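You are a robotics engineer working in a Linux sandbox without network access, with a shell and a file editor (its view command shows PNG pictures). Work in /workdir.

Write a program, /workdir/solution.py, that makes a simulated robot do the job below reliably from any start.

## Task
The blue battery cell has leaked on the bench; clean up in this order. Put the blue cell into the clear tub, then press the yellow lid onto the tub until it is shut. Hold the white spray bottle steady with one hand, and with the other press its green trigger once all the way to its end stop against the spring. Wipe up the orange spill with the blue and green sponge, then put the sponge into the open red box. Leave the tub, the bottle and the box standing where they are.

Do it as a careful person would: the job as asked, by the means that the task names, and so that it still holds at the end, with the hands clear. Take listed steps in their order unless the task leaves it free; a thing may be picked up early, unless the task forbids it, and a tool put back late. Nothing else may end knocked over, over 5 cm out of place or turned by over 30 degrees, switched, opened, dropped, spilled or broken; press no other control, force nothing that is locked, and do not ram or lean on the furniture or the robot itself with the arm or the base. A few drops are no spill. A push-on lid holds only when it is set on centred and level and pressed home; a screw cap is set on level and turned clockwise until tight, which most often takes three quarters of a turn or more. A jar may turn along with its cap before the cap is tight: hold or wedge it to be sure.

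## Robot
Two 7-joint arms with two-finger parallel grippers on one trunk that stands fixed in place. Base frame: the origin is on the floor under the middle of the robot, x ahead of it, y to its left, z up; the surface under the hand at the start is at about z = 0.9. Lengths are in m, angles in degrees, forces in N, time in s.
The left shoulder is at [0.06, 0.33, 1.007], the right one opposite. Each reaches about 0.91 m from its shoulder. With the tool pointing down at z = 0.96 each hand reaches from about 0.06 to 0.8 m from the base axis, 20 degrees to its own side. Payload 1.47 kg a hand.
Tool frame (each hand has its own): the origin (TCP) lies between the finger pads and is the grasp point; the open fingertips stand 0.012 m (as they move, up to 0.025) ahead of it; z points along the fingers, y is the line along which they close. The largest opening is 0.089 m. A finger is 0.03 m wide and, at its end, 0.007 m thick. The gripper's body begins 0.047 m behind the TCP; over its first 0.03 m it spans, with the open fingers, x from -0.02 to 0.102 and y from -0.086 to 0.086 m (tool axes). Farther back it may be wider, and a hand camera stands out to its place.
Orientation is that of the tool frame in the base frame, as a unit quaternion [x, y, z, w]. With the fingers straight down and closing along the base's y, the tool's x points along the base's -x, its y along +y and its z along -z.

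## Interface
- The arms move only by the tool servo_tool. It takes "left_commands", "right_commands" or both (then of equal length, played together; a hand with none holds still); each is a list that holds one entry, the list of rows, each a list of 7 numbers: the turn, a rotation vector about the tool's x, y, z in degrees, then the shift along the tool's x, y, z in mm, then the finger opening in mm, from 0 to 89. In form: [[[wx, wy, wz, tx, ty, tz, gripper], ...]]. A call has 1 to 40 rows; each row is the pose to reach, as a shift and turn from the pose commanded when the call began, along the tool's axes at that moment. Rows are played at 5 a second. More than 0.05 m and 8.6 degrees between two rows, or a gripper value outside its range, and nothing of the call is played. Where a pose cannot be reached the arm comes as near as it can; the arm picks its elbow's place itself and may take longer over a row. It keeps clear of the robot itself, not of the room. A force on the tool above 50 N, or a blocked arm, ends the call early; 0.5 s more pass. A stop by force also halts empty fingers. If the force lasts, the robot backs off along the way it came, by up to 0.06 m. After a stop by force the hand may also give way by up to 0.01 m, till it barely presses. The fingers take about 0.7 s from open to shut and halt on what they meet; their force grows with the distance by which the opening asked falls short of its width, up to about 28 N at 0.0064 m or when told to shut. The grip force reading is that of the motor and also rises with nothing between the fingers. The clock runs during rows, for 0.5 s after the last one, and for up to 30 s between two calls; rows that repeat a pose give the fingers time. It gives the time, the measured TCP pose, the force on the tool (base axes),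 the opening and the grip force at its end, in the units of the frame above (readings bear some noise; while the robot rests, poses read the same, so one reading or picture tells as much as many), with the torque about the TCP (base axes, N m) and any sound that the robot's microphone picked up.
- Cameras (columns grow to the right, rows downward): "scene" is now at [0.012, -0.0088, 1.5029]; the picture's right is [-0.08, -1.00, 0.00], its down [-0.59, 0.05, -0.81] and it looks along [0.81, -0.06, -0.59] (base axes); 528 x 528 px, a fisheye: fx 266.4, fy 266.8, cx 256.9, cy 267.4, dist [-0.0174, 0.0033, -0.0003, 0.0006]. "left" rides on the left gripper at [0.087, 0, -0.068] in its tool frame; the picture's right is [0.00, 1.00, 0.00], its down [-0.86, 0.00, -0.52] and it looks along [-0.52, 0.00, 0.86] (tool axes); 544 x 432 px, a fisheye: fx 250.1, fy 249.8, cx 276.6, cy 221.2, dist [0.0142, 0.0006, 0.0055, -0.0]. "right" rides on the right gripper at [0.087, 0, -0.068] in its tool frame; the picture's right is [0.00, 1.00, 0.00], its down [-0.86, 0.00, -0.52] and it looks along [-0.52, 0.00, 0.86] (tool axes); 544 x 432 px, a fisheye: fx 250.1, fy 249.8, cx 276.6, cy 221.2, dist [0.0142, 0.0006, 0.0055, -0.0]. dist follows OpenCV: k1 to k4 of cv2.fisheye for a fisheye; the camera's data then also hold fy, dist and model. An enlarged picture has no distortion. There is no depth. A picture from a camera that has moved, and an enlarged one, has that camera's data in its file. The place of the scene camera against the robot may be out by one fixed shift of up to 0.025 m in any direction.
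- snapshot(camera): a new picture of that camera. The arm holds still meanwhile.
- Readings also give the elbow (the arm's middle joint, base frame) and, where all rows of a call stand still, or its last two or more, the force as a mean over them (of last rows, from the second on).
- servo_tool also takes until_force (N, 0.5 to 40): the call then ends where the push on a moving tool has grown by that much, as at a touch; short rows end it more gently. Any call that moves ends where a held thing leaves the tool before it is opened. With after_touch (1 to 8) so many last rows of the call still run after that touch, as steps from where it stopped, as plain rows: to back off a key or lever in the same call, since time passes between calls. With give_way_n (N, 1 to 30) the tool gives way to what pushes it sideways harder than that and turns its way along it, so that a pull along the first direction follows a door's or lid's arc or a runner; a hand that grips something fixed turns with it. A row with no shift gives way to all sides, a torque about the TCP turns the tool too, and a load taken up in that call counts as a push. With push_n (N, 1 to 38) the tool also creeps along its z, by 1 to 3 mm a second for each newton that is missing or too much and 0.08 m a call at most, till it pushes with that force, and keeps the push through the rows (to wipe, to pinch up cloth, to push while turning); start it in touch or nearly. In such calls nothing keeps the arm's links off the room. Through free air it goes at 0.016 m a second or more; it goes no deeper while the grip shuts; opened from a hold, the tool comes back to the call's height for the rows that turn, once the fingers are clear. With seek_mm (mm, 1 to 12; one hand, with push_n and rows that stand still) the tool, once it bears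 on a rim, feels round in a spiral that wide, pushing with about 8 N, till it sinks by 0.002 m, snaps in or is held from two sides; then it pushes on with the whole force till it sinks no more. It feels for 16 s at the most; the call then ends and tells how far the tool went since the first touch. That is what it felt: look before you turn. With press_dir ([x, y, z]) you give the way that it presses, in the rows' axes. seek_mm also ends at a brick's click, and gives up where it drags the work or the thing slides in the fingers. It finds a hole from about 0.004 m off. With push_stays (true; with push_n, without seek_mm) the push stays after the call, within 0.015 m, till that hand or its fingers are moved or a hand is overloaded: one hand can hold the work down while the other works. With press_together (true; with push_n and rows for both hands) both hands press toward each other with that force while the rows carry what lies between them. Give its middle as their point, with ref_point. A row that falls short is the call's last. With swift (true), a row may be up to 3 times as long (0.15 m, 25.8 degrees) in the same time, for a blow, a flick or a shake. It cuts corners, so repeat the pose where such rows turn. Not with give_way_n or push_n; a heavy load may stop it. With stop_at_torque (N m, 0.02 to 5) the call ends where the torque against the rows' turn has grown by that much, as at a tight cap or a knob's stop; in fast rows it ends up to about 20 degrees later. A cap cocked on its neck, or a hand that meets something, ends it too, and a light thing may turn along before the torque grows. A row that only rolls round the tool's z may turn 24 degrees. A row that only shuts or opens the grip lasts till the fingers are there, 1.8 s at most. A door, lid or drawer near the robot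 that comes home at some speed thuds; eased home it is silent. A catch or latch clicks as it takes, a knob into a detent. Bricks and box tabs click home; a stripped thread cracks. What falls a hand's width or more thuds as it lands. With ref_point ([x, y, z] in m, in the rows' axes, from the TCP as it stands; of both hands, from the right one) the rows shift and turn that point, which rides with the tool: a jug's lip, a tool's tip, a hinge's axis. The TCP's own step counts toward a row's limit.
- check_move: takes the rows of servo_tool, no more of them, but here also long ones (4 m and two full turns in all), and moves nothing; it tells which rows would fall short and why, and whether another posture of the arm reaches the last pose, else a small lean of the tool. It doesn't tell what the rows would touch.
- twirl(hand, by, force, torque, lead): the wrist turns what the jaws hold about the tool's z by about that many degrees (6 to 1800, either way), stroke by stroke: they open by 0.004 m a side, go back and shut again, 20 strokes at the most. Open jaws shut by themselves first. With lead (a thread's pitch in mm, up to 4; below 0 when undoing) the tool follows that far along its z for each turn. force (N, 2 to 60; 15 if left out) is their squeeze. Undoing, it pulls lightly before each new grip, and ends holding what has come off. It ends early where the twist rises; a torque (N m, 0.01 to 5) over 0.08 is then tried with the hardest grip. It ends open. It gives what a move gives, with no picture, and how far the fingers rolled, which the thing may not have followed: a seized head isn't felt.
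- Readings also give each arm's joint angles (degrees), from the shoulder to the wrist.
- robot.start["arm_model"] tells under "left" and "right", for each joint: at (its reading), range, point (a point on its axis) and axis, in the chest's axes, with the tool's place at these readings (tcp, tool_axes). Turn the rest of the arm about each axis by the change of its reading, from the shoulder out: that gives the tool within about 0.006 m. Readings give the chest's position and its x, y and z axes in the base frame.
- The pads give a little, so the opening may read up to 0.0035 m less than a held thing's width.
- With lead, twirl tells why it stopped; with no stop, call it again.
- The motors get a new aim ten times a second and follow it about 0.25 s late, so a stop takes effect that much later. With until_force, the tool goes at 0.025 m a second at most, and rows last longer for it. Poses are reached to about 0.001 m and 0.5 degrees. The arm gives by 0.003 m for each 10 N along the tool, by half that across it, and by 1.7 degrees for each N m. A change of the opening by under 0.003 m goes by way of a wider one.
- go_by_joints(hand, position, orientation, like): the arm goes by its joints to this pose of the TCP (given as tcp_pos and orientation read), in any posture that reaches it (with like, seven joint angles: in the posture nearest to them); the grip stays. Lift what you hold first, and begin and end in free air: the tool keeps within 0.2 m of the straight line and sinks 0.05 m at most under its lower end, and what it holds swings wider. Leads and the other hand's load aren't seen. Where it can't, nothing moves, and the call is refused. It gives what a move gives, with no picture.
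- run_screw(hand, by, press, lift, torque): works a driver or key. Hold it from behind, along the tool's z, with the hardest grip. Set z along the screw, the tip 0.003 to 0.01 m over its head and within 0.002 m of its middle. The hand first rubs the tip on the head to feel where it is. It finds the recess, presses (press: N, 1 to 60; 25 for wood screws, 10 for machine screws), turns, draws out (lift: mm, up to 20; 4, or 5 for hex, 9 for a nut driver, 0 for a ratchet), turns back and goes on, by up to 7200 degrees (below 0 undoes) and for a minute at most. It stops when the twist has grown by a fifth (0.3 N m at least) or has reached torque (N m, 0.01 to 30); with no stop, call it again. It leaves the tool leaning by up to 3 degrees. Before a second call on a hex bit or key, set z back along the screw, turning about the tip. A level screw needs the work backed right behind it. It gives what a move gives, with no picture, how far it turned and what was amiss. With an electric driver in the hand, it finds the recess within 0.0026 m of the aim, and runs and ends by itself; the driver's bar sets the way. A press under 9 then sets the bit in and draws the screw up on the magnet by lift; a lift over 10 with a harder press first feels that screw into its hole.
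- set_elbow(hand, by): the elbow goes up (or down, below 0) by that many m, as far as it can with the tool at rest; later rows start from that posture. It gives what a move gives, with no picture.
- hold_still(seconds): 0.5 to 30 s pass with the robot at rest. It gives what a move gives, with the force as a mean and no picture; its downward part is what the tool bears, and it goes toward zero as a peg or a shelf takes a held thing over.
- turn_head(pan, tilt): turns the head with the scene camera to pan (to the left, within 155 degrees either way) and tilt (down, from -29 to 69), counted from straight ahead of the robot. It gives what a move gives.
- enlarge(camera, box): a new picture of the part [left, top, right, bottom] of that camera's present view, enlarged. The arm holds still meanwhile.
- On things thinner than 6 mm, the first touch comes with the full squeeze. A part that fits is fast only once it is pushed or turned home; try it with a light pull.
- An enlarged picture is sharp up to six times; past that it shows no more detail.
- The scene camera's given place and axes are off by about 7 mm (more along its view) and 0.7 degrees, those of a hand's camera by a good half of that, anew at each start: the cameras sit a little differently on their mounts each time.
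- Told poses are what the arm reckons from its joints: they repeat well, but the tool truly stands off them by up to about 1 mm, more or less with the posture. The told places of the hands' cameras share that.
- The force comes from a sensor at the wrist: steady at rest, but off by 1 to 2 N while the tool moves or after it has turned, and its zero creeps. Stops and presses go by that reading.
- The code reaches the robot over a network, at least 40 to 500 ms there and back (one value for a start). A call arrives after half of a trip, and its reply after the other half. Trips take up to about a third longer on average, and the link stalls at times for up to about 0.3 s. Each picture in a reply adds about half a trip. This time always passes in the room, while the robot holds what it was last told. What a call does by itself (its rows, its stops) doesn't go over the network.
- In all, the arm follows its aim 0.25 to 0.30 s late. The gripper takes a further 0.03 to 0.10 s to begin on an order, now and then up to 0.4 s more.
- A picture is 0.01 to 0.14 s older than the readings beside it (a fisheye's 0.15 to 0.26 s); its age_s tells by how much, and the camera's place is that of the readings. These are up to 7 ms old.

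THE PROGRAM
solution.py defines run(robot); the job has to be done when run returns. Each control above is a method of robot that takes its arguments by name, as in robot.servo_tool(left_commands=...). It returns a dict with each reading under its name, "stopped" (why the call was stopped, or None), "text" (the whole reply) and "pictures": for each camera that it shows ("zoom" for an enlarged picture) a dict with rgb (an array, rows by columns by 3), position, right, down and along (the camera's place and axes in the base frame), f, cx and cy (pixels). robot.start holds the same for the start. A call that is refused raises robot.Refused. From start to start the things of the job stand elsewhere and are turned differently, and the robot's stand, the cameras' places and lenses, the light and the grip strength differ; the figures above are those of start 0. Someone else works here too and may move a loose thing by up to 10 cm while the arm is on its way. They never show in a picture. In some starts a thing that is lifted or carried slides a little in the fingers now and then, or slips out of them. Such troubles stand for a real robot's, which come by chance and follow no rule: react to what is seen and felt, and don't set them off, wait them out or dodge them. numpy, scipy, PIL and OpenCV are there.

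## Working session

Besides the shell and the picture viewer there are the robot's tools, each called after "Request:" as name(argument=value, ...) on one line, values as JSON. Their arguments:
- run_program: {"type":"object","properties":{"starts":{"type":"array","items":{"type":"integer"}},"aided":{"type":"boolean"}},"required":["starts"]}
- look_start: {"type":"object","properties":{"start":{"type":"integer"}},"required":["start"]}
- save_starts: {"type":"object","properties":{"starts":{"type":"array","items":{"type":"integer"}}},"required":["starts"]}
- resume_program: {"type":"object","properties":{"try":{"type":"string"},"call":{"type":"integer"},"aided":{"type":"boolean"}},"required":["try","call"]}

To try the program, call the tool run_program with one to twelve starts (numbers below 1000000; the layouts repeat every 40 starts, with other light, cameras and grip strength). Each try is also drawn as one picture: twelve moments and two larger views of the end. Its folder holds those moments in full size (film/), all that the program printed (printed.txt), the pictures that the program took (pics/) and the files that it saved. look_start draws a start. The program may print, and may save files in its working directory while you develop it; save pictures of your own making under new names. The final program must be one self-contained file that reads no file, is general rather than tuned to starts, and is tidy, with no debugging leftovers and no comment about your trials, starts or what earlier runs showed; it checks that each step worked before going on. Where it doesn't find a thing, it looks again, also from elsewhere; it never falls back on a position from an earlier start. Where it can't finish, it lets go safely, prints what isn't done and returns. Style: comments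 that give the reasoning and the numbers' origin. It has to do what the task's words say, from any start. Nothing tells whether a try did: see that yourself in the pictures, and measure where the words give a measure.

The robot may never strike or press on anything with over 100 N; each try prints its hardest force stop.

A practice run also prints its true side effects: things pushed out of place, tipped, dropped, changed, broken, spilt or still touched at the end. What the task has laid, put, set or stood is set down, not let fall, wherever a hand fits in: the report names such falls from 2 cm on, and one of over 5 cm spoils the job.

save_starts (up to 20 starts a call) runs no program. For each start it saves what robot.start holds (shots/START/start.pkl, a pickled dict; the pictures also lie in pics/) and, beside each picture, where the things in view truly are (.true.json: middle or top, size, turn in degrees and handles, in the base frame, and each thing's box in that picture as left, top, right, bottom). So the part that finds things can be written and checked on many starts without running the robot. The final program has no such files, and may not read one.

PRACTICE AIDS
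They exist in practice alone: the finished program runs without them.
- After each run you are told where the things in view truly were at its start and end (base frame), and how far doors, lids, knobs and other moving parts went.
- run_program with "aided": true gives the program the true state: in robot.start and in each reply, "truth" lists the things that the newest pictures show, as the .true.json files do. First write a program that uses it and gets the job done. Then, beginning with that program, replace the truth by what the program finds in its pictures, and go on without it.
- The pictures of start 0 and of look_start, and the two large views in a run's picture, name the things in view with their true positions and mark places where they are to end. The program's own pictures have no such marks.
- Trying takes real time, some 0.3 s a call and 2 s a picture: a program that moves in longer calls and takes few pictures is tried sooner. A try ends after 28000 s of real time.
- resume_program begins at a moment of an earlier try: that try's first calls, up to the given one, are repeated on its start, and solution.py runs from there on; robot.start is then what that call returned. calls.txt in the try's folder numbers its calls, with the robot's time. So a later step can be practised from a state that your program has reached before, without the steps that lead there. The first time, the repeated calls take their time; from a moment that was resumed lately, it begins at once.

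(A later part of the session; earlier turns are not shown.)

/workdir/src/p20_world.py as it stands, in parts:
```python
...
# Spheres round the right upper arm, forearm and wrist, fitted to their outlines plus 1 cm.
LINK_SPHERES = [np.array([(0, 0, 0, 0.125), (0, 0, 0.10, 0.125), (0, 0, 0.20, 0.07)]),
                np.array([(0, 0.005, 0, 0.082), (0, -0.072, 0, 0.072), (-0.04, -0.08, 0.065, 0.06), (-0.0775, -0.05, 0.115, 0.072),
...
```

View /tmp/m.png

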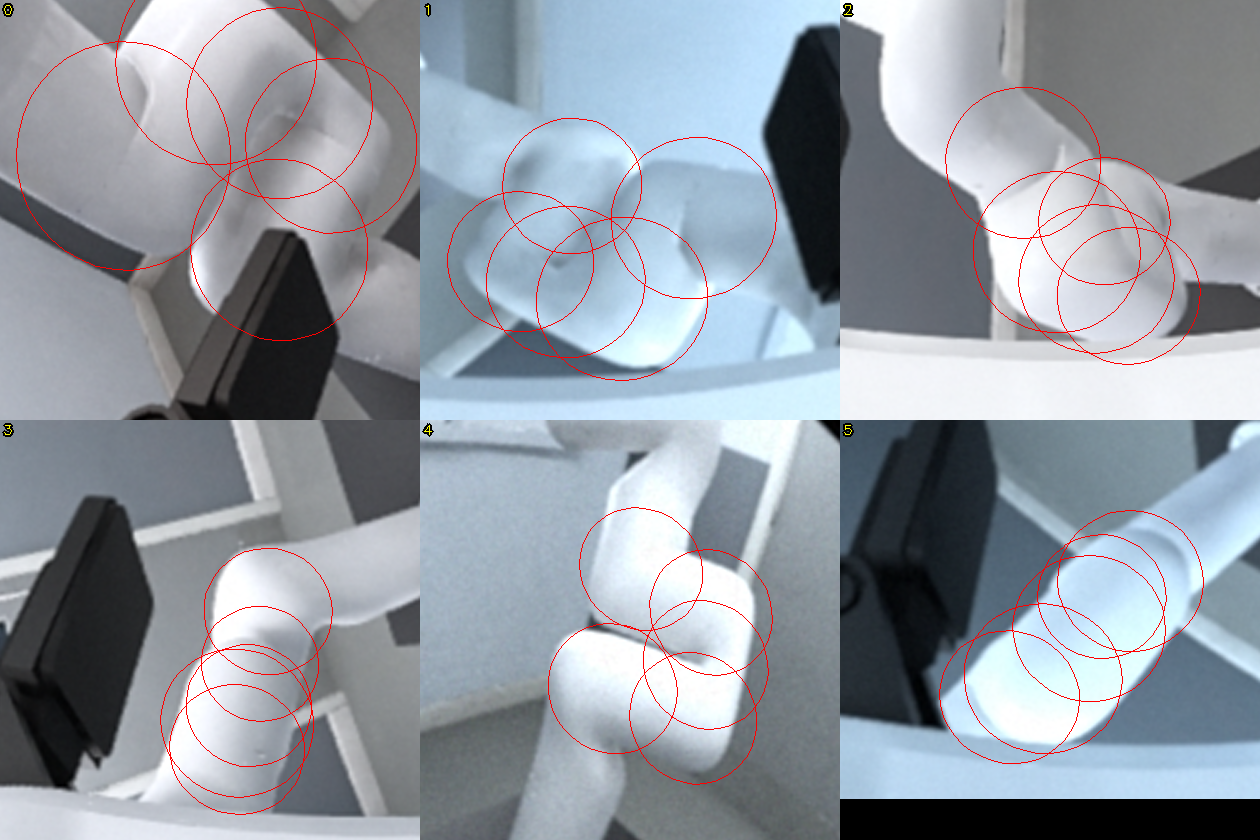

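```bash
cd /workdir/dev; export OMP_NUM_THREADS=1 OPENBLAS_NUM_THREADS=1; sed -i 's/\[(0, 0, 0, 0.125), (0, 0, 0.10, 0.125)/[(0, 0, 0, 0.115), (0, 0, 0.10, 0.11)/' ../src/p20_world.py
(python mock.py 21 6 8 1 17 36 > /tmp/mock_a.txt 2>&1 &) ; (python mock.py 0 7 31 5 25 10 > /tmp/mock_b.txt 2>&1 &) ; cat ../src/p70_carry.py ../src/p71_drag.py
```

```text
# ---------------------------------------------------------------- carrying the cell and the sponge

HOME = {"cell": "tub", "sponge": "box"}


def by_thickness(held):
    return held.name == "sponge" and abs(held.R[1, 2]) > 0.7


def openings(held):
    """Openings to approach, to hold and to let go. The sponge is soft, and is squeezed to about half."""
    if held.name == "sponge":
        return (0.070, 0.014, 0.044) if by_thickness(held) else (0.086, 0.038, 0.076)
    return (0.060, 0.0, 0.028) if held.name == "cell" else (0.030, 0.0, 0.030)


def standing(cell):
    return abs(cell.R[2, 2]) > 0.7


def grips(thing):
    """Costs and tool poses, in the thing's axes, that take it across its width from above. Leaning
    fingers reach farther, and so does a lying thing that is taken by one end."""
    upright = thing.name == "cell" and standing(thing)
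    along = heading(azimuth(thing.R[:, 2] if thing.name == "cell" and not upright else thing.R[:, 0]))
    kinds = [(0, 0, 0), (20, 180, 0), (35, 180, 0), (50, 180, 0)]
    if thing.name == "sponge":
        kinds += [(20, 0, 0.03), (35, 0, 0.03), (35, 180, 0.03), (55, 180, 0.03)]
    elif not upright:
        kinds += [(0, 0, 0.018), (20, 180, 0.018), (35, 180, 0.018), (50, 180, 0.018)]
    for lean, roll, back in kinds:
        R = tool(azimuth(along), lean, roll)
        # The pads' middle is 12 mm ahead of the TCP and 12 mm from the tips, which are 30 mm wide.
        lowest = BENCH + (0.003 if thing.name == "cell" else 0.009) - 0.012 * R[2, 2] + 0.015 * abs(R[2, 0])
        pads = at_height(thing.p - back * along, thing.p[2] + 0.014 if upright else max(lowest, thing.p[2]))
        yield lean / 60 + 20 * back, (thing.R.T @ (pads - 0.012 * R[:, 2] - thing.p), thing.R.T @ R)


def grasp_runs(thing, grip):
    """The grasp, and the pose 7 cm back from it, halfway between upward and along the fingers."""
    if thing.name == "cell" and standing(thing):
        side, askew = np.arange(0, 360, 15), 0
    else:
        side, askew = grid((0, 180), (0, -10, 10, -20, 20))      # the fingers straighten a thing that lies askew
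    axes = thing.turned(side + askew)
    p, R = thing.p + axes @ grip[0], axes @ grip[1]
    return [(p, R), (p + 0.07 * unit(UP - R[..., 2]), R)], np.abs(askew) / 10


def on_floor(held, R, shift, gap):
    """TCP places, from the foot of the tub or box, that leave the held thing that gap over its floor."""
    filling = placed(FILLING[held.name], 0 * shift, R @ held.R)
    return shift - R @ held.p + (FLOOR + gap - (filling[..., 2] - filling[..., 3]).min(-1))[:, None] * UP


def cell_spots(held):
    """The cell in the tub: tool places and axes, gaps and costs. The fingers are too short to lay
    it flat on the floor, so one that was taken lying is set on its end at a slant, and keels over."""
    yaw, pitch, x, gap = grid(np.arange(0, 360, 15), np.arange(0, 360, 15), (0, -0.012, 0.012, -0.024, 0.024), (0, 0.008, 0.016, 0.024))
    R = turn(2, yaw) @ turn(1, pitch) @ turn(2, 90 - azimuth(held.R[1])) @ held.R.T
    fall = gap + 0.024 * np.abs(np.cos(np.radians(pitch))) * (pitch % 180 > 0)
    cost = np.where((R[:, 2, 2] < -0.3) & (fall < 0.04), np.abs(x) / 0.04 + np.interp(fall, (0, 0.018, 0.04), (0, 2, 7)), np.inf)
    return on_floor(held, R, x[:, None] * heading(yaw), gap), R, gap, cost


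def settling(p, R):
    """For poses of the sponge in the box's axes: how high its middle comes to rest when it tips
    about its lowest corner, and how far it would then lie beyond the walls, 144 x 94 mm apart."""
    rows, half = np.arange(len(p)), SPONGE_HALF
    face = (np.abs(R[:, 2]) / half * (1.3, 1.0, 0.8)).argmax(1)      # when in doubt, the worse face
    normal = R[rows, :, face] * np.sign(R[rows, 2, face])[:, None]
    tip = Rotation.from_rotvec(unit(np.cross(normal, UP) + 1e-9) * np.arccos(np.clip(normal[:, 2:], -1, 1))).as_matrix()
    corners = p[:, None] + (balls((-1, 1), (-1, 1), (-1, 1), 0)[:, :3] * half) @ np.swapaxes(R, 1, 2)
    pivot = corners[rows, corners[..., 2].argmin(1)][:, None]
    lying = pivot + (corners - pivot) @ np.swapaxes(tip, 1, 2)
    return FLOOR + half[face], (np.abs(lying[..., :2]) - (0.072, 0.047)).max((1, 2))


def best_of_each(cost, kind, count):
    """Indices of the few cheapest of each kind, cheapest first."""
    order = np.lexsort((cost, kind))
    order = order[np.arange(len(order)) - np.searchsorted(kind[order], kind[order]) < count]
    return order[np.argsort(cost[order])]


def sponge_spots(job, hand, held):
    """The same for the sponge, in the box's axes. Room is short between the walls, the open lid
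    and the end of the arm's reach, so random poses are bred for wide margins and for a sponge
    that sinks little and ends under the rim."""
    box, arm, random = job.things["box"], job.rig.arms[hand], np.random.default_rng(0)
    count = 30000
    lean = random.normal(0, (12, 35, 15), (count, 3)) + random.integers(4, size=(count, 3)) * (90, 0, 180)
    R = turn(2, lean[:, 2]) @ turn(1, lean[:, 1]) @ turn(0, lean[:, 0]) @ held.R.T
    R[:count // 3] = Rotation.random(count // 3, random).as_matrix()
    low, high = np.array([(-0.045, 0.045), (-0.025, 0.025), (0, 0.03)]).T      # its place, and the gap under it
    spot = random.uniform(low, high, (count, 3)) * random.random((count, 1))
    for step in (0.2, 0.15, 0.1, 0.07, 0.05, 0.03, 0.02, 0.0):
        p = on_floor(held, R, spot * (1, 1, 0), spot[:, 2])
        over = box.p + p @ box.R.T + (0.072 - spot[:, 2:]) * UP
        margin = np.where(R[:, 2, 2] < 0, arm.spare_reach(over, box.R @ R) + 0.004, -1)
        some = np.argsort(margin < -0.03, kind="stable")[:5000]
        p, R, spot, margin = p[some], R[some], spot[some], margin[some]
        for rise in (0, 0.02, 0.045):
            margin = np.minimum(margin, job.plan.hand_room(
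                box.p + p @ box.R.T + rise * UP, box.R @ R, openings(held)[2], held.filling(), ("bench", "sponge")))
        middle = p + R @ held.p
        rest, beyond = settling(middle, R @ held.R)
        sink = middle[:, 2] - rest
        cost = (np.interp(sink, (0, 0.017, 0.04, 0.1), (0, 0.7, 3, 30)) + 500 * np.maximum(0, middle[:, 2] - 0.065)
                + np.interp(margin, (-1, 0.002, 0.008), (1000, 2.5, 0)) + np.interp(np.abs(R[:, 2, 1]), (0.15, 0.35, 0.6), (0, 2, 10))
                + np.maximum(np.interp(rest, (0.019, 0.033, 0.048), (0, 0.8, 6)), np.interp(beyond, (-0.002, 0.02), (0, 5))))
        best = best_of_each(cost, (4 * R[:, :, 2]).round() @ (1, 9, 81) + 999 * (R[:, :2, 0] > 0) @ (1, 2), 12)[:200]
        result = p[best], R[best], spot[best, 2], np.where((margin[best] > 0.002) & (sink[best] < 0.041), cost[best], np.inf)
        parents = np.concatenate([best, random.choice(best, 2000)])
        noise = random.normal(0, step, (len(parents), 6))
        noise[:len(best)] = 0
        R = Rotation.from_rotvec(noise[:, :3]).as_matrix() @ R[parents]
        spot = np.clip(spot[parents] + 0.05 * noise[:, 3:], low, high)
    return result


def face_down(held):
    """The sponge's axes when it lies flat under the fingers, whichever face is up."""
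    return turn(0, 0 if held.R[2, 2] < 0 else 180)


def stow_runs(job, hand, held):
    """For a place of the tub or box: the poses that set the held thing in, and those over its rim."""
    p, R, gap, cost = cell_spots(held) if held.name == "cell" else sponge_spots(job, hand, held)

    def runs(home):
        low, axes = home.p + p @ home.R.T, home.R @ R
        return [(low, axes), (low + (home.middle()[2] - BENCH + 0.012 - gap)[:, None] * UP, axes)], cost
    return runs


def in_hand(name, grip):
    return Thing(name, -grip[1].T @ grip[0], grip[1].T)


def grasp_cost(job, hand, thing, grip):
    poses, cost = grasp_runs(thing, grip)
    return cheapest(job.alone(hand, poses, openings(in_hand(thing.name, grip))[0], cost, skip=(thing.name, "bench")))


def stow_cost(job, hand, held):
    poses, cost = stow_runs(job, hand, held)(job.things[HOME[held.name]])
    return cheapest(job.alone(hand, poses, openings(held)[2], cost, load=held.filling(), skip=(held.name, "bench")))


def choose_grip(job, name, errand):
    """The hand and grip that take a thing best and also serve for what is to be done with it, if there are any."""
    options = []
    for hand in HANDS:
        for cost, grip in grips(job.things[name]):
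            cost += grasp_cost(job, hand, job.things[name], grip)
            if np.isfinite(cost):
                options.append((cost + errand(hand, in_hand(name, grip)), hand, grip))
    cost, *choice = min(options, key=lambda option: option[0], default=[np.inf])
    return choice if np.isfinite(cost) else None


def pick(job, name, hand, grip):
    wide, squeeze, _ = openings(in_hand(name, grip))
    job.rig.fingers(hand, wide)
    (p, R), (over, _) = job.approach(hand, name, lambda thing: grasp_runs(thing, grip), wide, (name, "bench"))
    job.rig.move(hand, (over, R), p + 0.7 * (over - p))
    job.rig.move(hand, p, until_force=6)
    job.take(hand, name, squeeze)
    job.rig.move(hand, over, speed=0.1)
    job.check_hold(hand)


def set_down(job, hand, suits=lambda thing: True):
    """Sets the held thing on a free spot of the bench, the way up that it was taken; the sponge,
    which may have changed hands, goes on the face that is turned away from the fingers."""
    held, level = job.held[hand], job.things[job.held[hand].name]
    if held.name == "sponge":
        face = (np.abs(held.R[2]) / SPONGE_HALF).argmax()
        level = Thing("sponge", (BENCH + SPONGE_HALF[face]) * UP, Rotation.align_vectors(-UP, held.R[2] * np.eye(3)[face])[0].as_matrix())
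    x, y, yaw = grid(np.arange(0.2, 0.7, 0.05), np.arange(-0.6, 0.61, 0.05), np.arange(0, 360, 45))
    places, axes = np.column_stack([x, y, 0 * x + level.p[2]]), level.turned(yaw)
    room = job.plan.room(np.column_stack([places, 0 * x])[:, None], ("bench",))
    cost = np.where((room > 0.08) & (job.bench.inside(places) > 0.025), 5 * np.hypot(x - 0.45, y)
                    + np.interp(np.minimum(room, job.bench.inside(places)), (0, 0.08, 0.15), (6, 1, 0)), np.inf)
    p, R = holding(held, places, axes)
    job.park(OTHER[hand])
    runs = job.plan.reach(hand, [(p, R), (p + 0.06 * UP, R)], openings(held)[0],
                          cost, job.load(hand), () if held.name == "lid" else ("bench",), keep=60)
    i = job.go(hand, (run for run in runs if suits(Thing(held.name, places[run[1]], axes[run[1]]))), "to a free spot")
    job.lower(hand, p[i], beyond=0.012)
    job.let_go(hand, openings(held)[0])
    job.note(Thing(held.name, places[i], axes[i]))
    job.back_off(hand)


def stow(job, hand):
    """Sets the cell into the tub or the sponge into the box."""
    held = job.held[hand]
    release = openings(held)[2]
    (p, R), (over, _) = job.approach(hand, HOME[held.name], stow_runs(job, hand, held), release, ("bench",))
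    job.check_hold(hand)
    job.rig.move(hand, (over, R))
    job.lower(hand, p, beyond=0.008 if held.name == "cell" else 0.003)
    if job.rig.pose(hand)[0][2] > max(BENCH + 0.065 - (R @ held.p)[2], p[2] + 0.003):      # it could sink by over 45 mm
        job.rig.move(hand, over, speed=0.08)
        raise Trouble(f"the {held.name} does not go down into the {HOME[held.name]}")
    job.let_go(hand, release)
    job.rig.move(hand, over, speed=0.08)


def cell_in_tub(job):
    x, y, z = job.things["cell"].p - job.things["tub"].p
    return z < 0.045 and np.hypot(x, y) < 0.042


def tub_the_cell(job):
    """A grip that cannot reach into the tub comes last: the cell is then set down halfway and taken anew."""
    for _ in range(3):
        if not job.holder("cell"):
            if not cell_in_tub(job):
                job.inspect("tub")
            if cell_in_tub(job):
                return
            choice = choose_grip(job, "cell", lambda hand, held: min(stow_cost(job, hand, held), 12.0))
            if not choice:
                raise Trouble("there is no way to take the cell")
            pick(job, "cell", *choice)
        hand = job.holder("cell")
        if np.isfinite(stow_cost(job, hand, job.held[hand])):
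            stow(job, hand)
            if not job.spot("cell", job.view(hand)):      # from straight above a standing cell shows no blue
                job.inspect("cell", hand, 20)
        else:
            takers = [(cost + stow_cost(job, h, in_hand("cell", grip)), h, grip) for h in HANDS for cost, grip in grips(job.things["cell"])]
            _, taker, grip = min(takers, key=lambda taker: taker[0])
            set_down(job, hand, lambda cell: grasp_cost(job, taker, cell, grip) < 2.0)
    if job.holder("cell") or not cell_in_tub(job):
        raise Trouble("the cell is not in the tub")

# ---------------------------------------------------------------- dragging the lid or the sponge

# Half the width of each, the height of its top, and the press that makes it follow the fingertips.
FLAT = {"lid": (LID_RADIUS, LID_HEIGHT, 10.0), "sponge": (0.05, 2 * SPONGE_HALF[2], 3.0)}


def fingertips_on(point):
    """Shut fingers on a point, with costs; where they lean, it is their lower corner that presses."""
    az, lean, roll = grid(np.arange(0, 360, 20), (0, 20, 35, 50, 65), (0, 180))
    R = tool(az, lean, roll)
    corner = -0.015 * np.sign(R[:, 2, 0].round(6))[:, None] * R[:, :, 0]
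    return point - tip_ahead(0.0) * R[:, :, 2] - corner, R, lean


def drag_runs(thing, goal):
    """The lid lags by up to a fifth of the way, so the fingers start behind its middle. It lags least under a corner."""
    shift = goal - thing.p
    p, R, lean = fingertips_on(at_height(thing.p - 0.1 * shift * (thing.name == "lid"), BENCH + FLAT[thing.name][1]))
    return [(p, R), (p + shift, R), (p + shift + 0.05 * UP, R), (p + 0.05 * UP, R)], np.abs(lean - 25) / 40


def drag(job, hand, name, goal):
    rig = job.rig
    rig.fingers(hand, 0.0)
    (start, R), (end, _), (above, _), (over, _) = job.approach(hand, name, lambda thing: drag_runs(thing, goal), 0.0, (name, "bench"))
    rig.move(hand, (over, R))
    if not job.lower(hand, start, force=1.5, beyond=0.014):      # the sponge gives by 10 mm before that
        raise Trouble(f"the fingertips did not meet the {name}")
    press = dict(push_n=FLAT[name][2], press_dir=(-R[2]).tolist())
    rig.move(hand, rig.aim[hand][0], rest=3, **press)
    rig.move(hand, at_height(end, rig.aim[hand][0][2]), speed=0.06, **press)
    rig.move(hand, above, rest=2)
    rig.aim[hand] = rig.pose(hand)      # the press has shifted the pose from which rows count
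    job.note(Thing(name, goal, job.things[name].R))


def elbow_room(job, name, places):
    """How much room a flat thing would have round it at these places."""
    probes = np.concatenate([places[..., :2], 0 * places[..., :2] + (BENCH + 0.008, FLAT[name][0])], -1)
    return job.plan.room(probes[..., None, :], ("bench", name))


def drag_toward(job, name, goals, cost):
    """Drags a thing one leg, of 25 cm at most, along the best way to any of the goals. Tight
    places and the spill make a way count as longer."""
    thing = job.things[name]
    spots = sheet(thing.p, 0.72, 0.06).reshape(-1, 3)
    nodes = np.vstack([thing.p, goals, spots[(job.bench.inside(spots) > 0.05) & (spots[:, 0] < thing.p[0] + 0.1)]])
    length = np.linalg.norm(nodes[:, None] - nodes, axis=-1)
    a, b = np.nonzero((length > 0.005) & (length < 0.25))
    line = np.linspace(nodes[a], nodes[b], 10)
    room = elbow_room(job, name, line)
    wet = np.linalg.norm((line - job.spill.mean(0))[..., :2], axis=-1) < FLAT[name][0] + 0.035
    free = room.min(0) > np.where(a == 0, np.minimum(room[0] - 0.003, 0.005), 0.005)
    graph = np.zeros_like(length)
    graph[a, b] = free * (0.1 + length[a, b] * (1 + 4 * wet + 2 * np.clip(1 - room / 0.05, 0, 1)).mean(0))
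    for _ in range(40):
        total, before = dijkstra(graph, indices=0, return_predecessors=True)
        stop = 1 + (total[1:len(goals) + 1] + cost).argmin()
        if not np.isfinite(total[stop]):
            break
        while before[stop]:
            stop = before[stop]
        poses, price = drag_runs(thing, nodes[stop])
        price, hand = min((cheapest(job.alone(h, poses, 0.0, price, skip=(name, "bench"))), h) for h in HANDS)
        if np.isfinite(price):
            return drag(job, hand, name, nodes[stop])
        graph[0, stop] = 0
    raise Trouble(f"there is no way to drag the {name}")


def fetch_sponge(job, errand):
    """Takes the sponge; if the open fingers have no room round it, it is first dragged into the open."""
    for _ in range(3):
        job.inspect("sponge")
        choice = choose_grip(job, "sponge", errand)
        if choice:
            return pick(job, "sponge", *choice)
        goals = sheet(job.things["sponge"].p, 0.2, 0.04).reshape(-1, 3)
        goals = goals[job.bench.inside(goals) > 0.07]
        far = np.min([np.linalg.norm(goals - arm.shoulder, axis=1) for arm in job.rig.arms.values()], 0)
        drag_toward(job, "sponge", goals, 10 * np.maximum(0, 0.045 - elbow_room(job, "sponge", goals)) + np.maximum(0, far - 0.6))
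    raise Trouble("there is no way to take the sponge")
```

```bash
cd /workdir; cat src/p72_lid.py src/p76_wipe.py src/p78_box.py
```

```text
# ---------------------------------------------------------------- the lid

# The lid is wider than the fingers open. So it is slid till it juts out over the bench's edge,
# with its middle 15 mm inside, and is pinched there, the tips 12 mm deep.
INSET, PINCH = 0.015, LID_RADIUS - 0.012 + tip_ahead(LID_HEIGHT)
# It is set on 12 mm too far and sloping by 12 degrees, then drawn back by 7 mm more than that: its
# skirt has 3 mm of play on the tub, and the tub's place is known to 4 mm.
BEYOND, SLOPE, PULL = 0.012, 12, 0.007


def pinch_runs(lid, az, roll):
    """Level fingers, one under and one over the lid. The pinch; the lift, up and inward, so that the
    lid is over the bench should it slip; and the pose 4 cm before the pinch."""
    R = tool(az, 88, roll)
    p = lid + LID_HEIGHT / 2 * UP - PINCH * heading(az)
    return [(p, R), (p + 0.06 * UP + 0.02 * heading(az), R), (p - 0.04 * R[..., 2], R)]


def pinched(roll):
    """The lid, right way up, in the axes of the tool that pinches it."""
    R = tool(0, 90, roll).T
    return Thing("lid", R @ np.array([PINCH, 0, -LID_HEIGHT / 2]), R)


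def lid_has_turned(job, hand):
    """The lid may swing about the pinch. The hand's camera sees it edge on, as a strip, and the
    strip's far end tells the angle, to about 6 degrees. Notes a greater turn, and tells of it."""
    view, held, pivot = job.view(hand), job.held[hand], (PINCH - LID_RADIUS + 0.006) * UP
    (p, R), bearings = view.tool, np.arange(-15, 70, 0.2)
    camera = (view.p - p) @ R
    fan = camera * (1, 0, 1) + 0.15 * turn(1, -bearings)[:, None, :, 2] + np.arange(-0.012, 0.0121, 0.001)[:, None] * (0, 1, 0)
    strips, count = ndimage.label(view.sample(p + fan @ R.T, "yellow")[0].sum(1) > 4)
    turns = turn(1, np.arange(-70, 71))
    toward = pivot + turns @ (held.p - pivot) - camera
    ends = np.degrees(np.arctan2(-toward[:, 0], toward[:, 2]) - np.arcsin(LID_RADIUS / np.hypot(toward[:, 0], toward[:, 2])))
    best = count and np.abs(ends - bearings[strips == np.bincount(strips[strips > 0]).argmax()][0]).argmin()
    if not count or abs(best - 70) < 9:
        return False
    job.held[hand] = Thing("lid", pivot + turns[best] @ (held.p - pivot), turns[best] @ held.R)
    return True


def cover_runs(tub, held):
    """The lid too far over the tub, its far side low, so that its skirt hangs outside the far rim
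    while the lower finger still clears the near one. Then the fingers' way out, back and up."""
    az = np.arange(0, 360, 10)
    axes = turn(2, az) @ turn(1, SLOPE)
    p, R = holding(held, tub.p + (TUB_HEIGHT + 0.002) * UP + BEYOND * heading(az), axes)
    out = p - (BEYOND + PULL + 0.038) * axes[:, :, 0]
    return [(p, R), (out, R), (out + 0.03 * UP, R), (p + 0.04 * UP, R)], 0.0


def slide_runs(lid, goal):
    """The fingers, 70 mm apart, stand behind the lid like the sides of a V and so keep it centred."""
    way = unit(goal - lid)
    R = tool(azimuth(way), 0, np.array([0, 180]))
    behind = (0.014 + np.sqrt(LID_RADIUS ** 2 - 0.035 ** 2)) * way
    low = (0.0025 + tip_ahead(0.07)) * UP + 0 * R[:, 0]
    start, end = lid - behind + low - 0.014 * way, goal - behind + low
    return [(start, R), (end, R), (end - 0.012 * way + 0.07 * UP, R), (start + 0.07 * UP, R)], 0.0


def slide_lid(job, hand, goal):
    job.rig.fingers(hand, 0.07)
    (start, R), (end, _), (above, _), (over, _) = job.approach(hand, "lid", lambda lid: slide_runs(lid.p, goal), 0.07, ("bench", "lid"))
    job.rig.move(hand, (over, R), start + 0.02 * UP)
    job.rig.move(hand, start, until_force=5)
    job.rig.move(hand, end, speed=0.06, rest=1)
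    job.rig.move(hand, at_height(above, end[2]), above)
    job.note(Thing("lid", goal, np.eye(3)))


def pinches(job, spots, inward, cost):
    """The ways to pinch the lid at these spots from which it also gets onto the tub, the
    cheapest first: cost, hand, spot, azimuths and roll. At a slant of over 45 degrees
    the lower finger would meet the bench."""
    index, slant = grid(range(len(spots)), np.arange(-45, 46, 15))
    index, options = index.astype(int), []
    for hand in HANDS:
        for roll in (90, -90):
            held = pinched(roll * job.lid_up)
            cover = job.alone(hand, cover_runs(job.things["tub"], held)[0], 0.015, load=held.filling(), skip=("tub", "lid"))
            runs = pinch_runs(spots[index], inward[index] + slant, roll)
            for total, i, _ in cover and job.alone(hand, runs, 0.03, cost[index] + np.abs(slant) / 100, 20, skip=("lid",)):
                options.append((total + cover[0][0], hand, spots[index[i]], inward[index[i]], roll))
    return sorted(options, key=lambda option: option[0])


def pinch_lid(job, hand, inward, roll):
    job.park(OTHER[hand])
    job.rig.fingers(hand, 0.03)
    slant = np.arange(-45, 46, 5)
    runs = pinch_runs(job.things["lid"].p, inward + slant, roll)
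    i = job.go(hand, job.plan.reach(hand, runs, 0.03, np.abs(slant) / 100, skip=("lid",), keep=8), "to pinch the lid")
    (p, R), (lifted, _), (before, _) = [(p[i], R[i]) for p, R in runs]
    job.rig.move(hand, (before, R))
    job.rig.move(hand, p, until_force=5)
    job.take(hand, "lid", 0.0)
    job.held[hand], job.lid_up = pinched(roll * job.lid_up), None      # should it fall, it may land either way up
    job.check_hold(hand)
    job.rig.move(hand, p + 0.015 * UP, lifted, speed=0.08)
    job.check_hold(hand)


def touch_runs(lid):
    p, R, lean = fingertips_on(lid.p + LID_HEIGHT * UP)
    return [(p, R), (p + 0.06 * UP, R)], lean / 30


def touch_lid(job, skip):
    """Sets shut fingers lightly on the lid's middle. Gives the hand, where its top should be, and the place above."""
    poses, cost = touch_runs(job.things["lid"])
    hand = min(HANDS, key=lambda h: cheapest(job.alone(h, poses, 0.0, cost, skip=skip)))
    job.rig.fingers(hand, 0.0)
    (p, R), (over, _) = job.approach(hand, "lid", touch_runs, 0.0, skip)
    job.rig.move(hand, (over, R))
    job.lower(hand, p, force=1.5, beyond=0.012)
    return hand, p, over


def feel_lid(job):
    """1 if the lid lies right way up, -1 if it lies on its top: its middle is then 7 mm lower."""
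    hand, p, over = touch_lid(job, ("lid", "bench"))
    sunk = p[2] - job.rig.pose(hand)[0][2]
    job.rig.move(hand, over)
    return -1 if sunk > 0.0035 else 1


def fetch_lid(job):
    """Brings the lid to the edge and takes it. It is pushed where the fingers have room behind it and
    a straight way ahead, since that is exact; else it is dragged, leg by leg."""
    for _ in range(9):
        refine_edge(job.bench, job.inspect("lid"), job.things["lid"].p)
        job.plan.obstacles["bench"] = job.bench.solids()
        job.lid_up = job.lid_up or feel_lid(job)
        lid = job.things["lid"].p
        if abs(job.bench.inside(lid) - INSET) < 0.007:
            for _, hand, _, inward, roll in pinches(job, lid[None], azimuth(-job.bench.outward(lid))[None], np.zeros(1))[:1]:
                return pinch_lid(job, hand, inward, roll)
        spots, inward = job.bench.edge_spots(INSET, lid)
        far = np.linalg.norm(spots - lid, axis=1)
        straight = elbow_room(job, "lid", np.linspace(lid, spots, 20)).min(0) > 0
        options = pinches(job, spots, inward, np.where((elbow_room(job, "lid", spots) > 0.01) & (far > 0.005), 4 * far + ~straight, np.inf))
        first(options, "place at the edge to pinch the lid")
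        costs = {tuple(spot): cost for cost, _, spot, _, _ in options[::-1] if cost < options[0][0] + 2}
        slides = [(costs[tuple(spot)] + cheapest(job.alone(hand, slide_runs(lid, spot)[0], 0.07, skip=("bench", "lid"))), hand, tuple(spot))
                  for spot in spots[straight] if tuple(spot) in costs for hand in HANDS]
        cost, hand, spot = min(slides, default=(np.inf, None, None))
        if np.isfinite(cost):
            slide_lid(job, hand, np.array(spot))
        else:
            drag_toward(job, "lid", np.array(list(costs)), np.array(list(costs.values())) / 4)
    raise Trouble("the lid does not come to lie at the edge")


def cover_tub(job, hand):
    for _ in range(3):
        (p, R), (out, _), (above, _), (over, _) = job.approach(hand, "tub", lambda tub: cover_runs(tub, job.held[hand]), 0.015, ("tub",))
        job.check_hold(hand)
        if not lid_has_turned(job, hand):
            break
    else:
        raise Trouble("the lid keeps turning in the fingers")
    job.rig.snapped = False
    job.rig.move(hand, (over, R))
    if not job.lower(hand, p, force=1.5):
        raise Trouble("the lid met no rim")
    # Drawn back along its own slope, just clear of the rim, the skirt hooks the tub and centres it.
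    rise = (job.rig.pose(hand)[0][2] + 0.001 - p[2]) * UP
    job.rig.move(hand, (p + rise, R))
    job.rig.move(hand, p + rise + (BEYOND + PULL) * unit(out - p), speed=0.012)
    job.let_go(hand, 0.014)
    job.rig.move(hand, out + rise, speed=0.1)
    job.rig.move(hand, above)
    job.note(Thing("lid", job.things["tub"].p + (SHUT_HEIGHT - LID_HEIGHT + 0.002) * UP, np.eye(3)))
    job.low_side = azimuth(p - out)


def press_lid(job):
    """The lid snaps home at about 13 N. A stretched arm gives by a millimetre for each newton."""
    hand, p, over = touch_lid(job, ("lid", "tub"))
    job.rig.glide(hand, p - 0.026 * UP, speed=0.008, until_force=22)
    job.rig.move(hand, over, speed=0.06)


def nudge_lid(job):
    """A lid that will not go home rides on the rim where the fingers left it, and hangs low on the
    far side. Pushed from there with the back of the shut fingers, which are 7 mm thick, it slides
    till its skirt meets the tub, and drops into place."""
    askew, lean, roll = grid((0, -20, 20, -40, 40), (0, -20, 20, -40, 40, -60, 60), (0, 180))
    out, R = heading(job.low_side + askew), tool(job.low_side + askew + 90, lean, roll)
    end = at_height(job.things["lid"].p, BENCH + TUB_HEIGHT - 0.012) - tip_ahead(0.0) * R[:, :, 2] + (LID_RADIUS + 0.001) * out
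    poses = [(end, R), (end + 0.02 * out, R), (end + 0.02 * out + 0.05 * UP, R)]
    cost = np.abs(lean) / 60 + np.abs(askew) / 20
    hand = min(HANDS, key=lambda h: cheapest(job.alone(h, poses, 0.0, cost, skip=("lid", "tub"))))
    job.park(OTHER[hand])
    job.rig.fingers(hand, 0.0)
    i = job.go(hand, job.plan.reach(hand, poses, 0.0, cost, skip=("lid", "tub")), "to centre the lid")
    end, start, over = (p[i] for p, _ in poses)
    job.rig.move(hand, start, until_force=4)
    job.rig.move(hand, end, speed=0.012)
    job.rig.move(hand, start, over)


def lid_on_tub(job):
    return job.things["lid"].p[2] > BENCH + 0.06


def shut_the_tub(job):
    if not job.holder("lid") and not lid_on_tub(job):
        job.inspect("tub")
        fetch_lid(job)
    if job.holder("lid"):
        cover_tub(job, job.holder("lid"))
    for _ in range(3):
        job.inspect("lid")
        if not lid_on_tub(job):
            raise Trouble("the lid is not on the tub")
        job.note(Thing("tub", at_height(job.things["lid"].p, BENCH), np.eye(3)))      # it hardly shows under the lid
        press_lid(job)
        if job.rig.snapped:
            return
        nudge_lid(job)
    raise Trouble("the lid does not go home")

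# ---------------------------------------------------------------- the spill

SWATH = np.array([0.030, 0.018])    # half length and half width of the part of the sponge that bears


def stroke_runs(job, held, spill):
    """Straight strokes over the spill, with the sponge turned any way, each cut to the longest
    piece on which the hand stays clear. Gives the runs (end, start, over the start), and which
    spill points each one covers."""
    yaw, axis, lane = grid(np.arange(0, 360, 15), (0, 1), np.arange(-0.06, 0.061, 0.01))
    axis = axis.astype(int)
    along, across = heading(yaw + 90 * axis), heading(yaw + 90 * axis + 90)
    middle = at_height(spill.mean(0), BENCH + 0.016) + lane[:, None] * across
    u = np.einsum("npk,nk->np", spill - middle[:, None], along)
    near = np.abs(np.einsum("npk,nk->np", spill - middle[:, None], across)) < SWATH[1 - axis][:, None]
    steps = np.linspace(np.where(near, u, 0).min(1) - 0.025, np.where(near, u, 0).max(1) + 0.025, 9).T
    p, R = holding(held, middle[:, None] + steps[..., None] * along[:, None], (turn(2, yaw) @ face_down(held))[:, None])
    free = np.zeros(steps.shape, bool)
    useful = near.any(1)
    free[useful] = job.plan.hand_room(p[useful], R[useful], openings(held)[1], held.filling(), ("bench", "sponge")) > 0.006
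    length = np.zeros(steps.shape, int)
    for k in range(steps.shape[1]):
        length[:, k] = (length[:, k - 1] + 1) * free[:, k]
    rows, last = np.arange(len(yaw)), length.argmax(1)
    begin = np.minimum(last - length[rows, last] + 1, last)
    reach = SWATH[axis][:, None] - 0.005
    covered = near & (u > steps[rows, begin][:, None] - reach) & (u < steps[rows, last][:, None] + reach) & (last > begin)[:, None]
    return [(p[rows, last], R[:, 0]), (p[rows, begin], R[:, 0]), (p[rows, begin] + 0.04 * UP, R[:, 0])], covered


def best_stroke(job, hand, held, spill):
    poses, covered = stroke_runs(job, held, spill)
    cost = np.where(covered.any(1), 6 * (1 - covered.mean(1)), np.inf)
    found = job.alone(hand, poses, openings(held)[1], cost, 3, load=held.filling(), skip=("bench", "sponge"))
    return found, poses, covered


def spill_left(job, hand):
    """What two looks from different sides show of the spill, within 2 cm of where it lay. Where
    neither look reaches, it counts as still there."""
    middle, views, left = job.spill.mean(0), [], []
    for slant in (0, 20):
        views.append(job.face(hand, middle, "", slant, views))
        places, wet = find_spill(views[-1:], middle, 0.1, 0.004)
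        left += [p for p in places[wet] if np.linalg.norm(job.spill - p, axis=1).min() < 0.02]
    shown = sum(view.sample(job.spill[None], "free")[0][0] for view in views)
    return np.reshape(left + list(job.spill[shown < 0.5]), (-1, 3))


def wipe(job):
    if not job.holder("sponge"):
        job.inspect("box")
        boxing = {hand: min(cost for cost, _ in boxing_grips(job, hand)) for hand in HANDS}

        def errand(hand, held):      # the other hand is to put it into the box
            return min(boxing[OTHER[hand]], boxing[hand] + 3, 12) + cheapest(best_stroke(job, hand, held, job.spill[::4])[0])

        fetch_sponge(job, errand)
    hand, left = job.holder("sponge"), job.spill
    for _ in range(4):
        while len(left):
            found, poses, covered = best_stroke(job, hand, job.held[hand], left)
            if not found:
                break
            job.park(OTHER[hand])
            i = job.go(hand, found, "to the spill")
            (end, R), (start, _), (over, _) = [(p[i], R[i]) for p, R in poses]
            job.rig.move(hand, (over, R))
            job.check_hold(hand)
            if not job.lower(hand, start + 0.004 * UP, force=2.5, beyond=0.012):
                raise Trouble("the sponge did not touch the bench")
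            z = job.rig.pose(hand)[0][2]
            job.rig.move(hand, at_height(end, z), at_height(start, z), speed=0.08)
            job.rig.move(hand, over)
            left = left[~covered[i]]
        left = spill_left(job, hand)
        if len(left) < 3:      # two points of 4 mm are within the pictures' noise
            return
    raise Trouble("some of the spill is left")

# ---------------------------------------------------------------- the sponge into the box

# Across the sponge's width the fingers have no room to open in the box. So the other hand takes it
# over across its thickness: from an end or a corner (degrees round from a long side, and where the
# pads' middle lies on it).
THICKNESS_GRIPS = [(90, -0.039, 0.0), (55, -0.033, 0.020), (30, -0.027, 0.021)]
HALF_TURNS = [np.eye(3), turn(0, 180), turn(1, 180), turn(2, 180)]      # these leave its shape as it is


def boxing_grips(job, hand):
    """The grips across the thickness, in the sponge's axes, with what it costs this hand to box it so."""
    options = []
    for angle, x, y in THICKNESS_GRIPS:
        for roll in (90, -90):
            R = tool(angle - 90, 90, roll)
            grip = np.array([x, y, 0]) - 0.012 * R[:, 2], R
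            options.append((stow_cost(job, hand, in_hand("sponge", grip)), grip))
    return options


def choose_meeting(job, giver, offers):
    """The grip, of those offered with their costs, and the pose of the sponge in which both hands
    can hold it, low over the bench in front of the robot and with the fingers leaning toward each other."""
    taker, held, random = OTHER[giver], job.held[giver], np.random.default_rng(0)
    fist = placed(hand_spheres(job.rig.opening[giver]), -held.R.T @ held.p, held.R.T)
    options = []
    for cost, (p, R) in sorted(offers, key=lambda offer: offer[0]):
        for flip in HALF_TURNS:
            grip = flip @ p, flip @ R
            taken = in_hand("sponge", grip)
            wide = openings(taken)[0]
            room = min(gap(placed(hand_spheres(opening), *grip), fist) for opening in openings(taken)[:2])
            if room < 0.003 or cost >= min(options, default=(np.inf,))[0] - 1:
                continue
            places = random.uniform((0.3, -0.15, BENCH + 0.1), (0.5, 0.15, BENCH + 0.35), (3000, 3))
            axes = Rotation.random(3000, random).as_matrix()
            (p1, R1), (p2, R2) = holding(held, places, axes), holding(taken, places, axes)
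            across = np.array([0.3, -1 if giver == "left" else 1, -0.5])
            awkward = (2 - R1[:, :, 2] @ unit(across) - R2[:, :, 2] @ unit(across * (1, -1, 1)) + 3 * (places[:, 2] - BENCH - 0.1)
                       + np.maximum(0, 1 - room / 0.01) + np.where(job.bench.inside(places) > 0.03, cost, np.inf))
            for total, i, postures in job.plan.reach(giver, [(p1, R1), (p1 - 0.06 * R1[:, :, 2], R1)], OPEN, awkward, job.load(giver), other=None, keep=6):
                other = np.concatenate(job.plan.body(giver, postures[0], job.rig.opening[giver]))
                run = [(p2[i], R2[i]), (p2[i] - 0.06 * R2[i, :, 2], R2[i])]
                for more, _, _ in job.plan.reach(taker, run, wide, other=other, keep=1):
                    options.append((total + more, len(options), postures[0], grip))
    return first(sorted(options), "place where both hands can hold the sponge")[2:]


def hand_over(job, giver, offers):
    taker, held = OTHER[giver], job.held[giver]
    job.park(taker)
    posture, grip = choose_meeting(job, giver, offers)
    job.go(giver, [(0, 0, [posture])], "to the other hand")
    job.check_hold(giver)
    p, R = job.rig.pose(giver)
    job.note(Thing("sponge", p + R @ held.p, R @ held.R))
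    sponge, (wide, squeeze, _) = job.things["sponge"], openings(in_hand("sponge", grip))
    there, axes = sponge.p + sponge.R @ grip[0], sponge.R @ grip[1]
    try:
        job.rig.fingers(taker, wide)
        job.go(taker, job.plan.reach(taker, [(there, axes), (there - 0.06 * axes[:, 2], axes)], wide, skip=("sponge",)), "to the sponge")
        # Between the pads the sponge may have slid or turned.
        views = [job.view(taker)]
        seen = fit(sponge, views, [0, 2, 4], axes=R)
        if match(seen, views) > max(match(sponge, views) + 0.15, ENOUGH["sponge"]):
            job.note(seen)
            there, axes = seen.p + seen.R @ grip[0], seen.R @ grip[1]
        job.check_hold(giver)
        job.rig.move(taker, (there - 0.05 * axes[:, 2], axes), there, until_force=5)
        job.take(taker, "sponge", squeeze)
        if not job.holds(taker):
            job.held[taker] = None
            job.rig.fingers(taker, wide)
            job.rig.move(taker, there - 0.06 * axes[:, 2])
            raise Trouble("the other hand did not get hold of the sponge")
    finally:
        job.plan.obstacles.pop("sponge", None)
    job.rig.fingers(giver, OPEN)
    job.held[giver] = None
    job.rig.move(giver, p - 0.06 * R[:, 2], speed=0.08)
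    job.check_hold(taker)
    job.park(giver)


def sponge_in_box(job, view):
    """Whether a view from above has at least 12 square cm of the sponge's colours, half of its
    smallest face, in the box's opening, with no more than a tenth of that patch beyond the walls."""
    box = job.things["box"]
    places = sheet(box.middle(), 0.14, 0.002)
    patches, _ = ndimage.label(blur(sum(view.sample(places, "blue", "green")), 1) > 0.4)
    within = (np.abs((places - box.p) @ box.R)[..., :2] < (0.078, 0.053)).all(-1)
    sponge = np.isin(patches, patches[within]) & (patches > 0)
    return (sponge & within).sum() > max(300, 0.9 * sponge.sum())


def box_the_sponge(job):
    if not job.holder("sponge"):
        if sponge_in_box(job, job.inspect("box")):
            return
        fetch_sponge(job, lambda hand, held: float(hand == job.nearer(job.things["box"].p)))
    offers = {hand: boxing_grips(job, hand) for hand in HANDS}
    best = {hand: min(cost for cost, _ in offers[hand]) for hand in HANDS}
    for _ in range(2):
        hand = job.holder("sponge")
        taker, held = OTHER[hand], job.held[hand]
        if stow_cost(job, hand, held) + 6 * (not by_thickness(held)) <= min(best[taker] + 1, best[hand] + 3):
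            break
        # If only this hand gets to the box, the other takes the sponge in any way and hands it back.
        hand_over(job, hand, offers[taker] if best[taker] + 1 <= best[hand] + 3 else [(0.0, grip) for _, grip in offers[taker]])
    hand = job.holder("sponge")
    stow(job, hand)
    if not sponge_in_box(job, job.inspect("box", hand)):
        raise Trouble("the sponge is not in the box")
```

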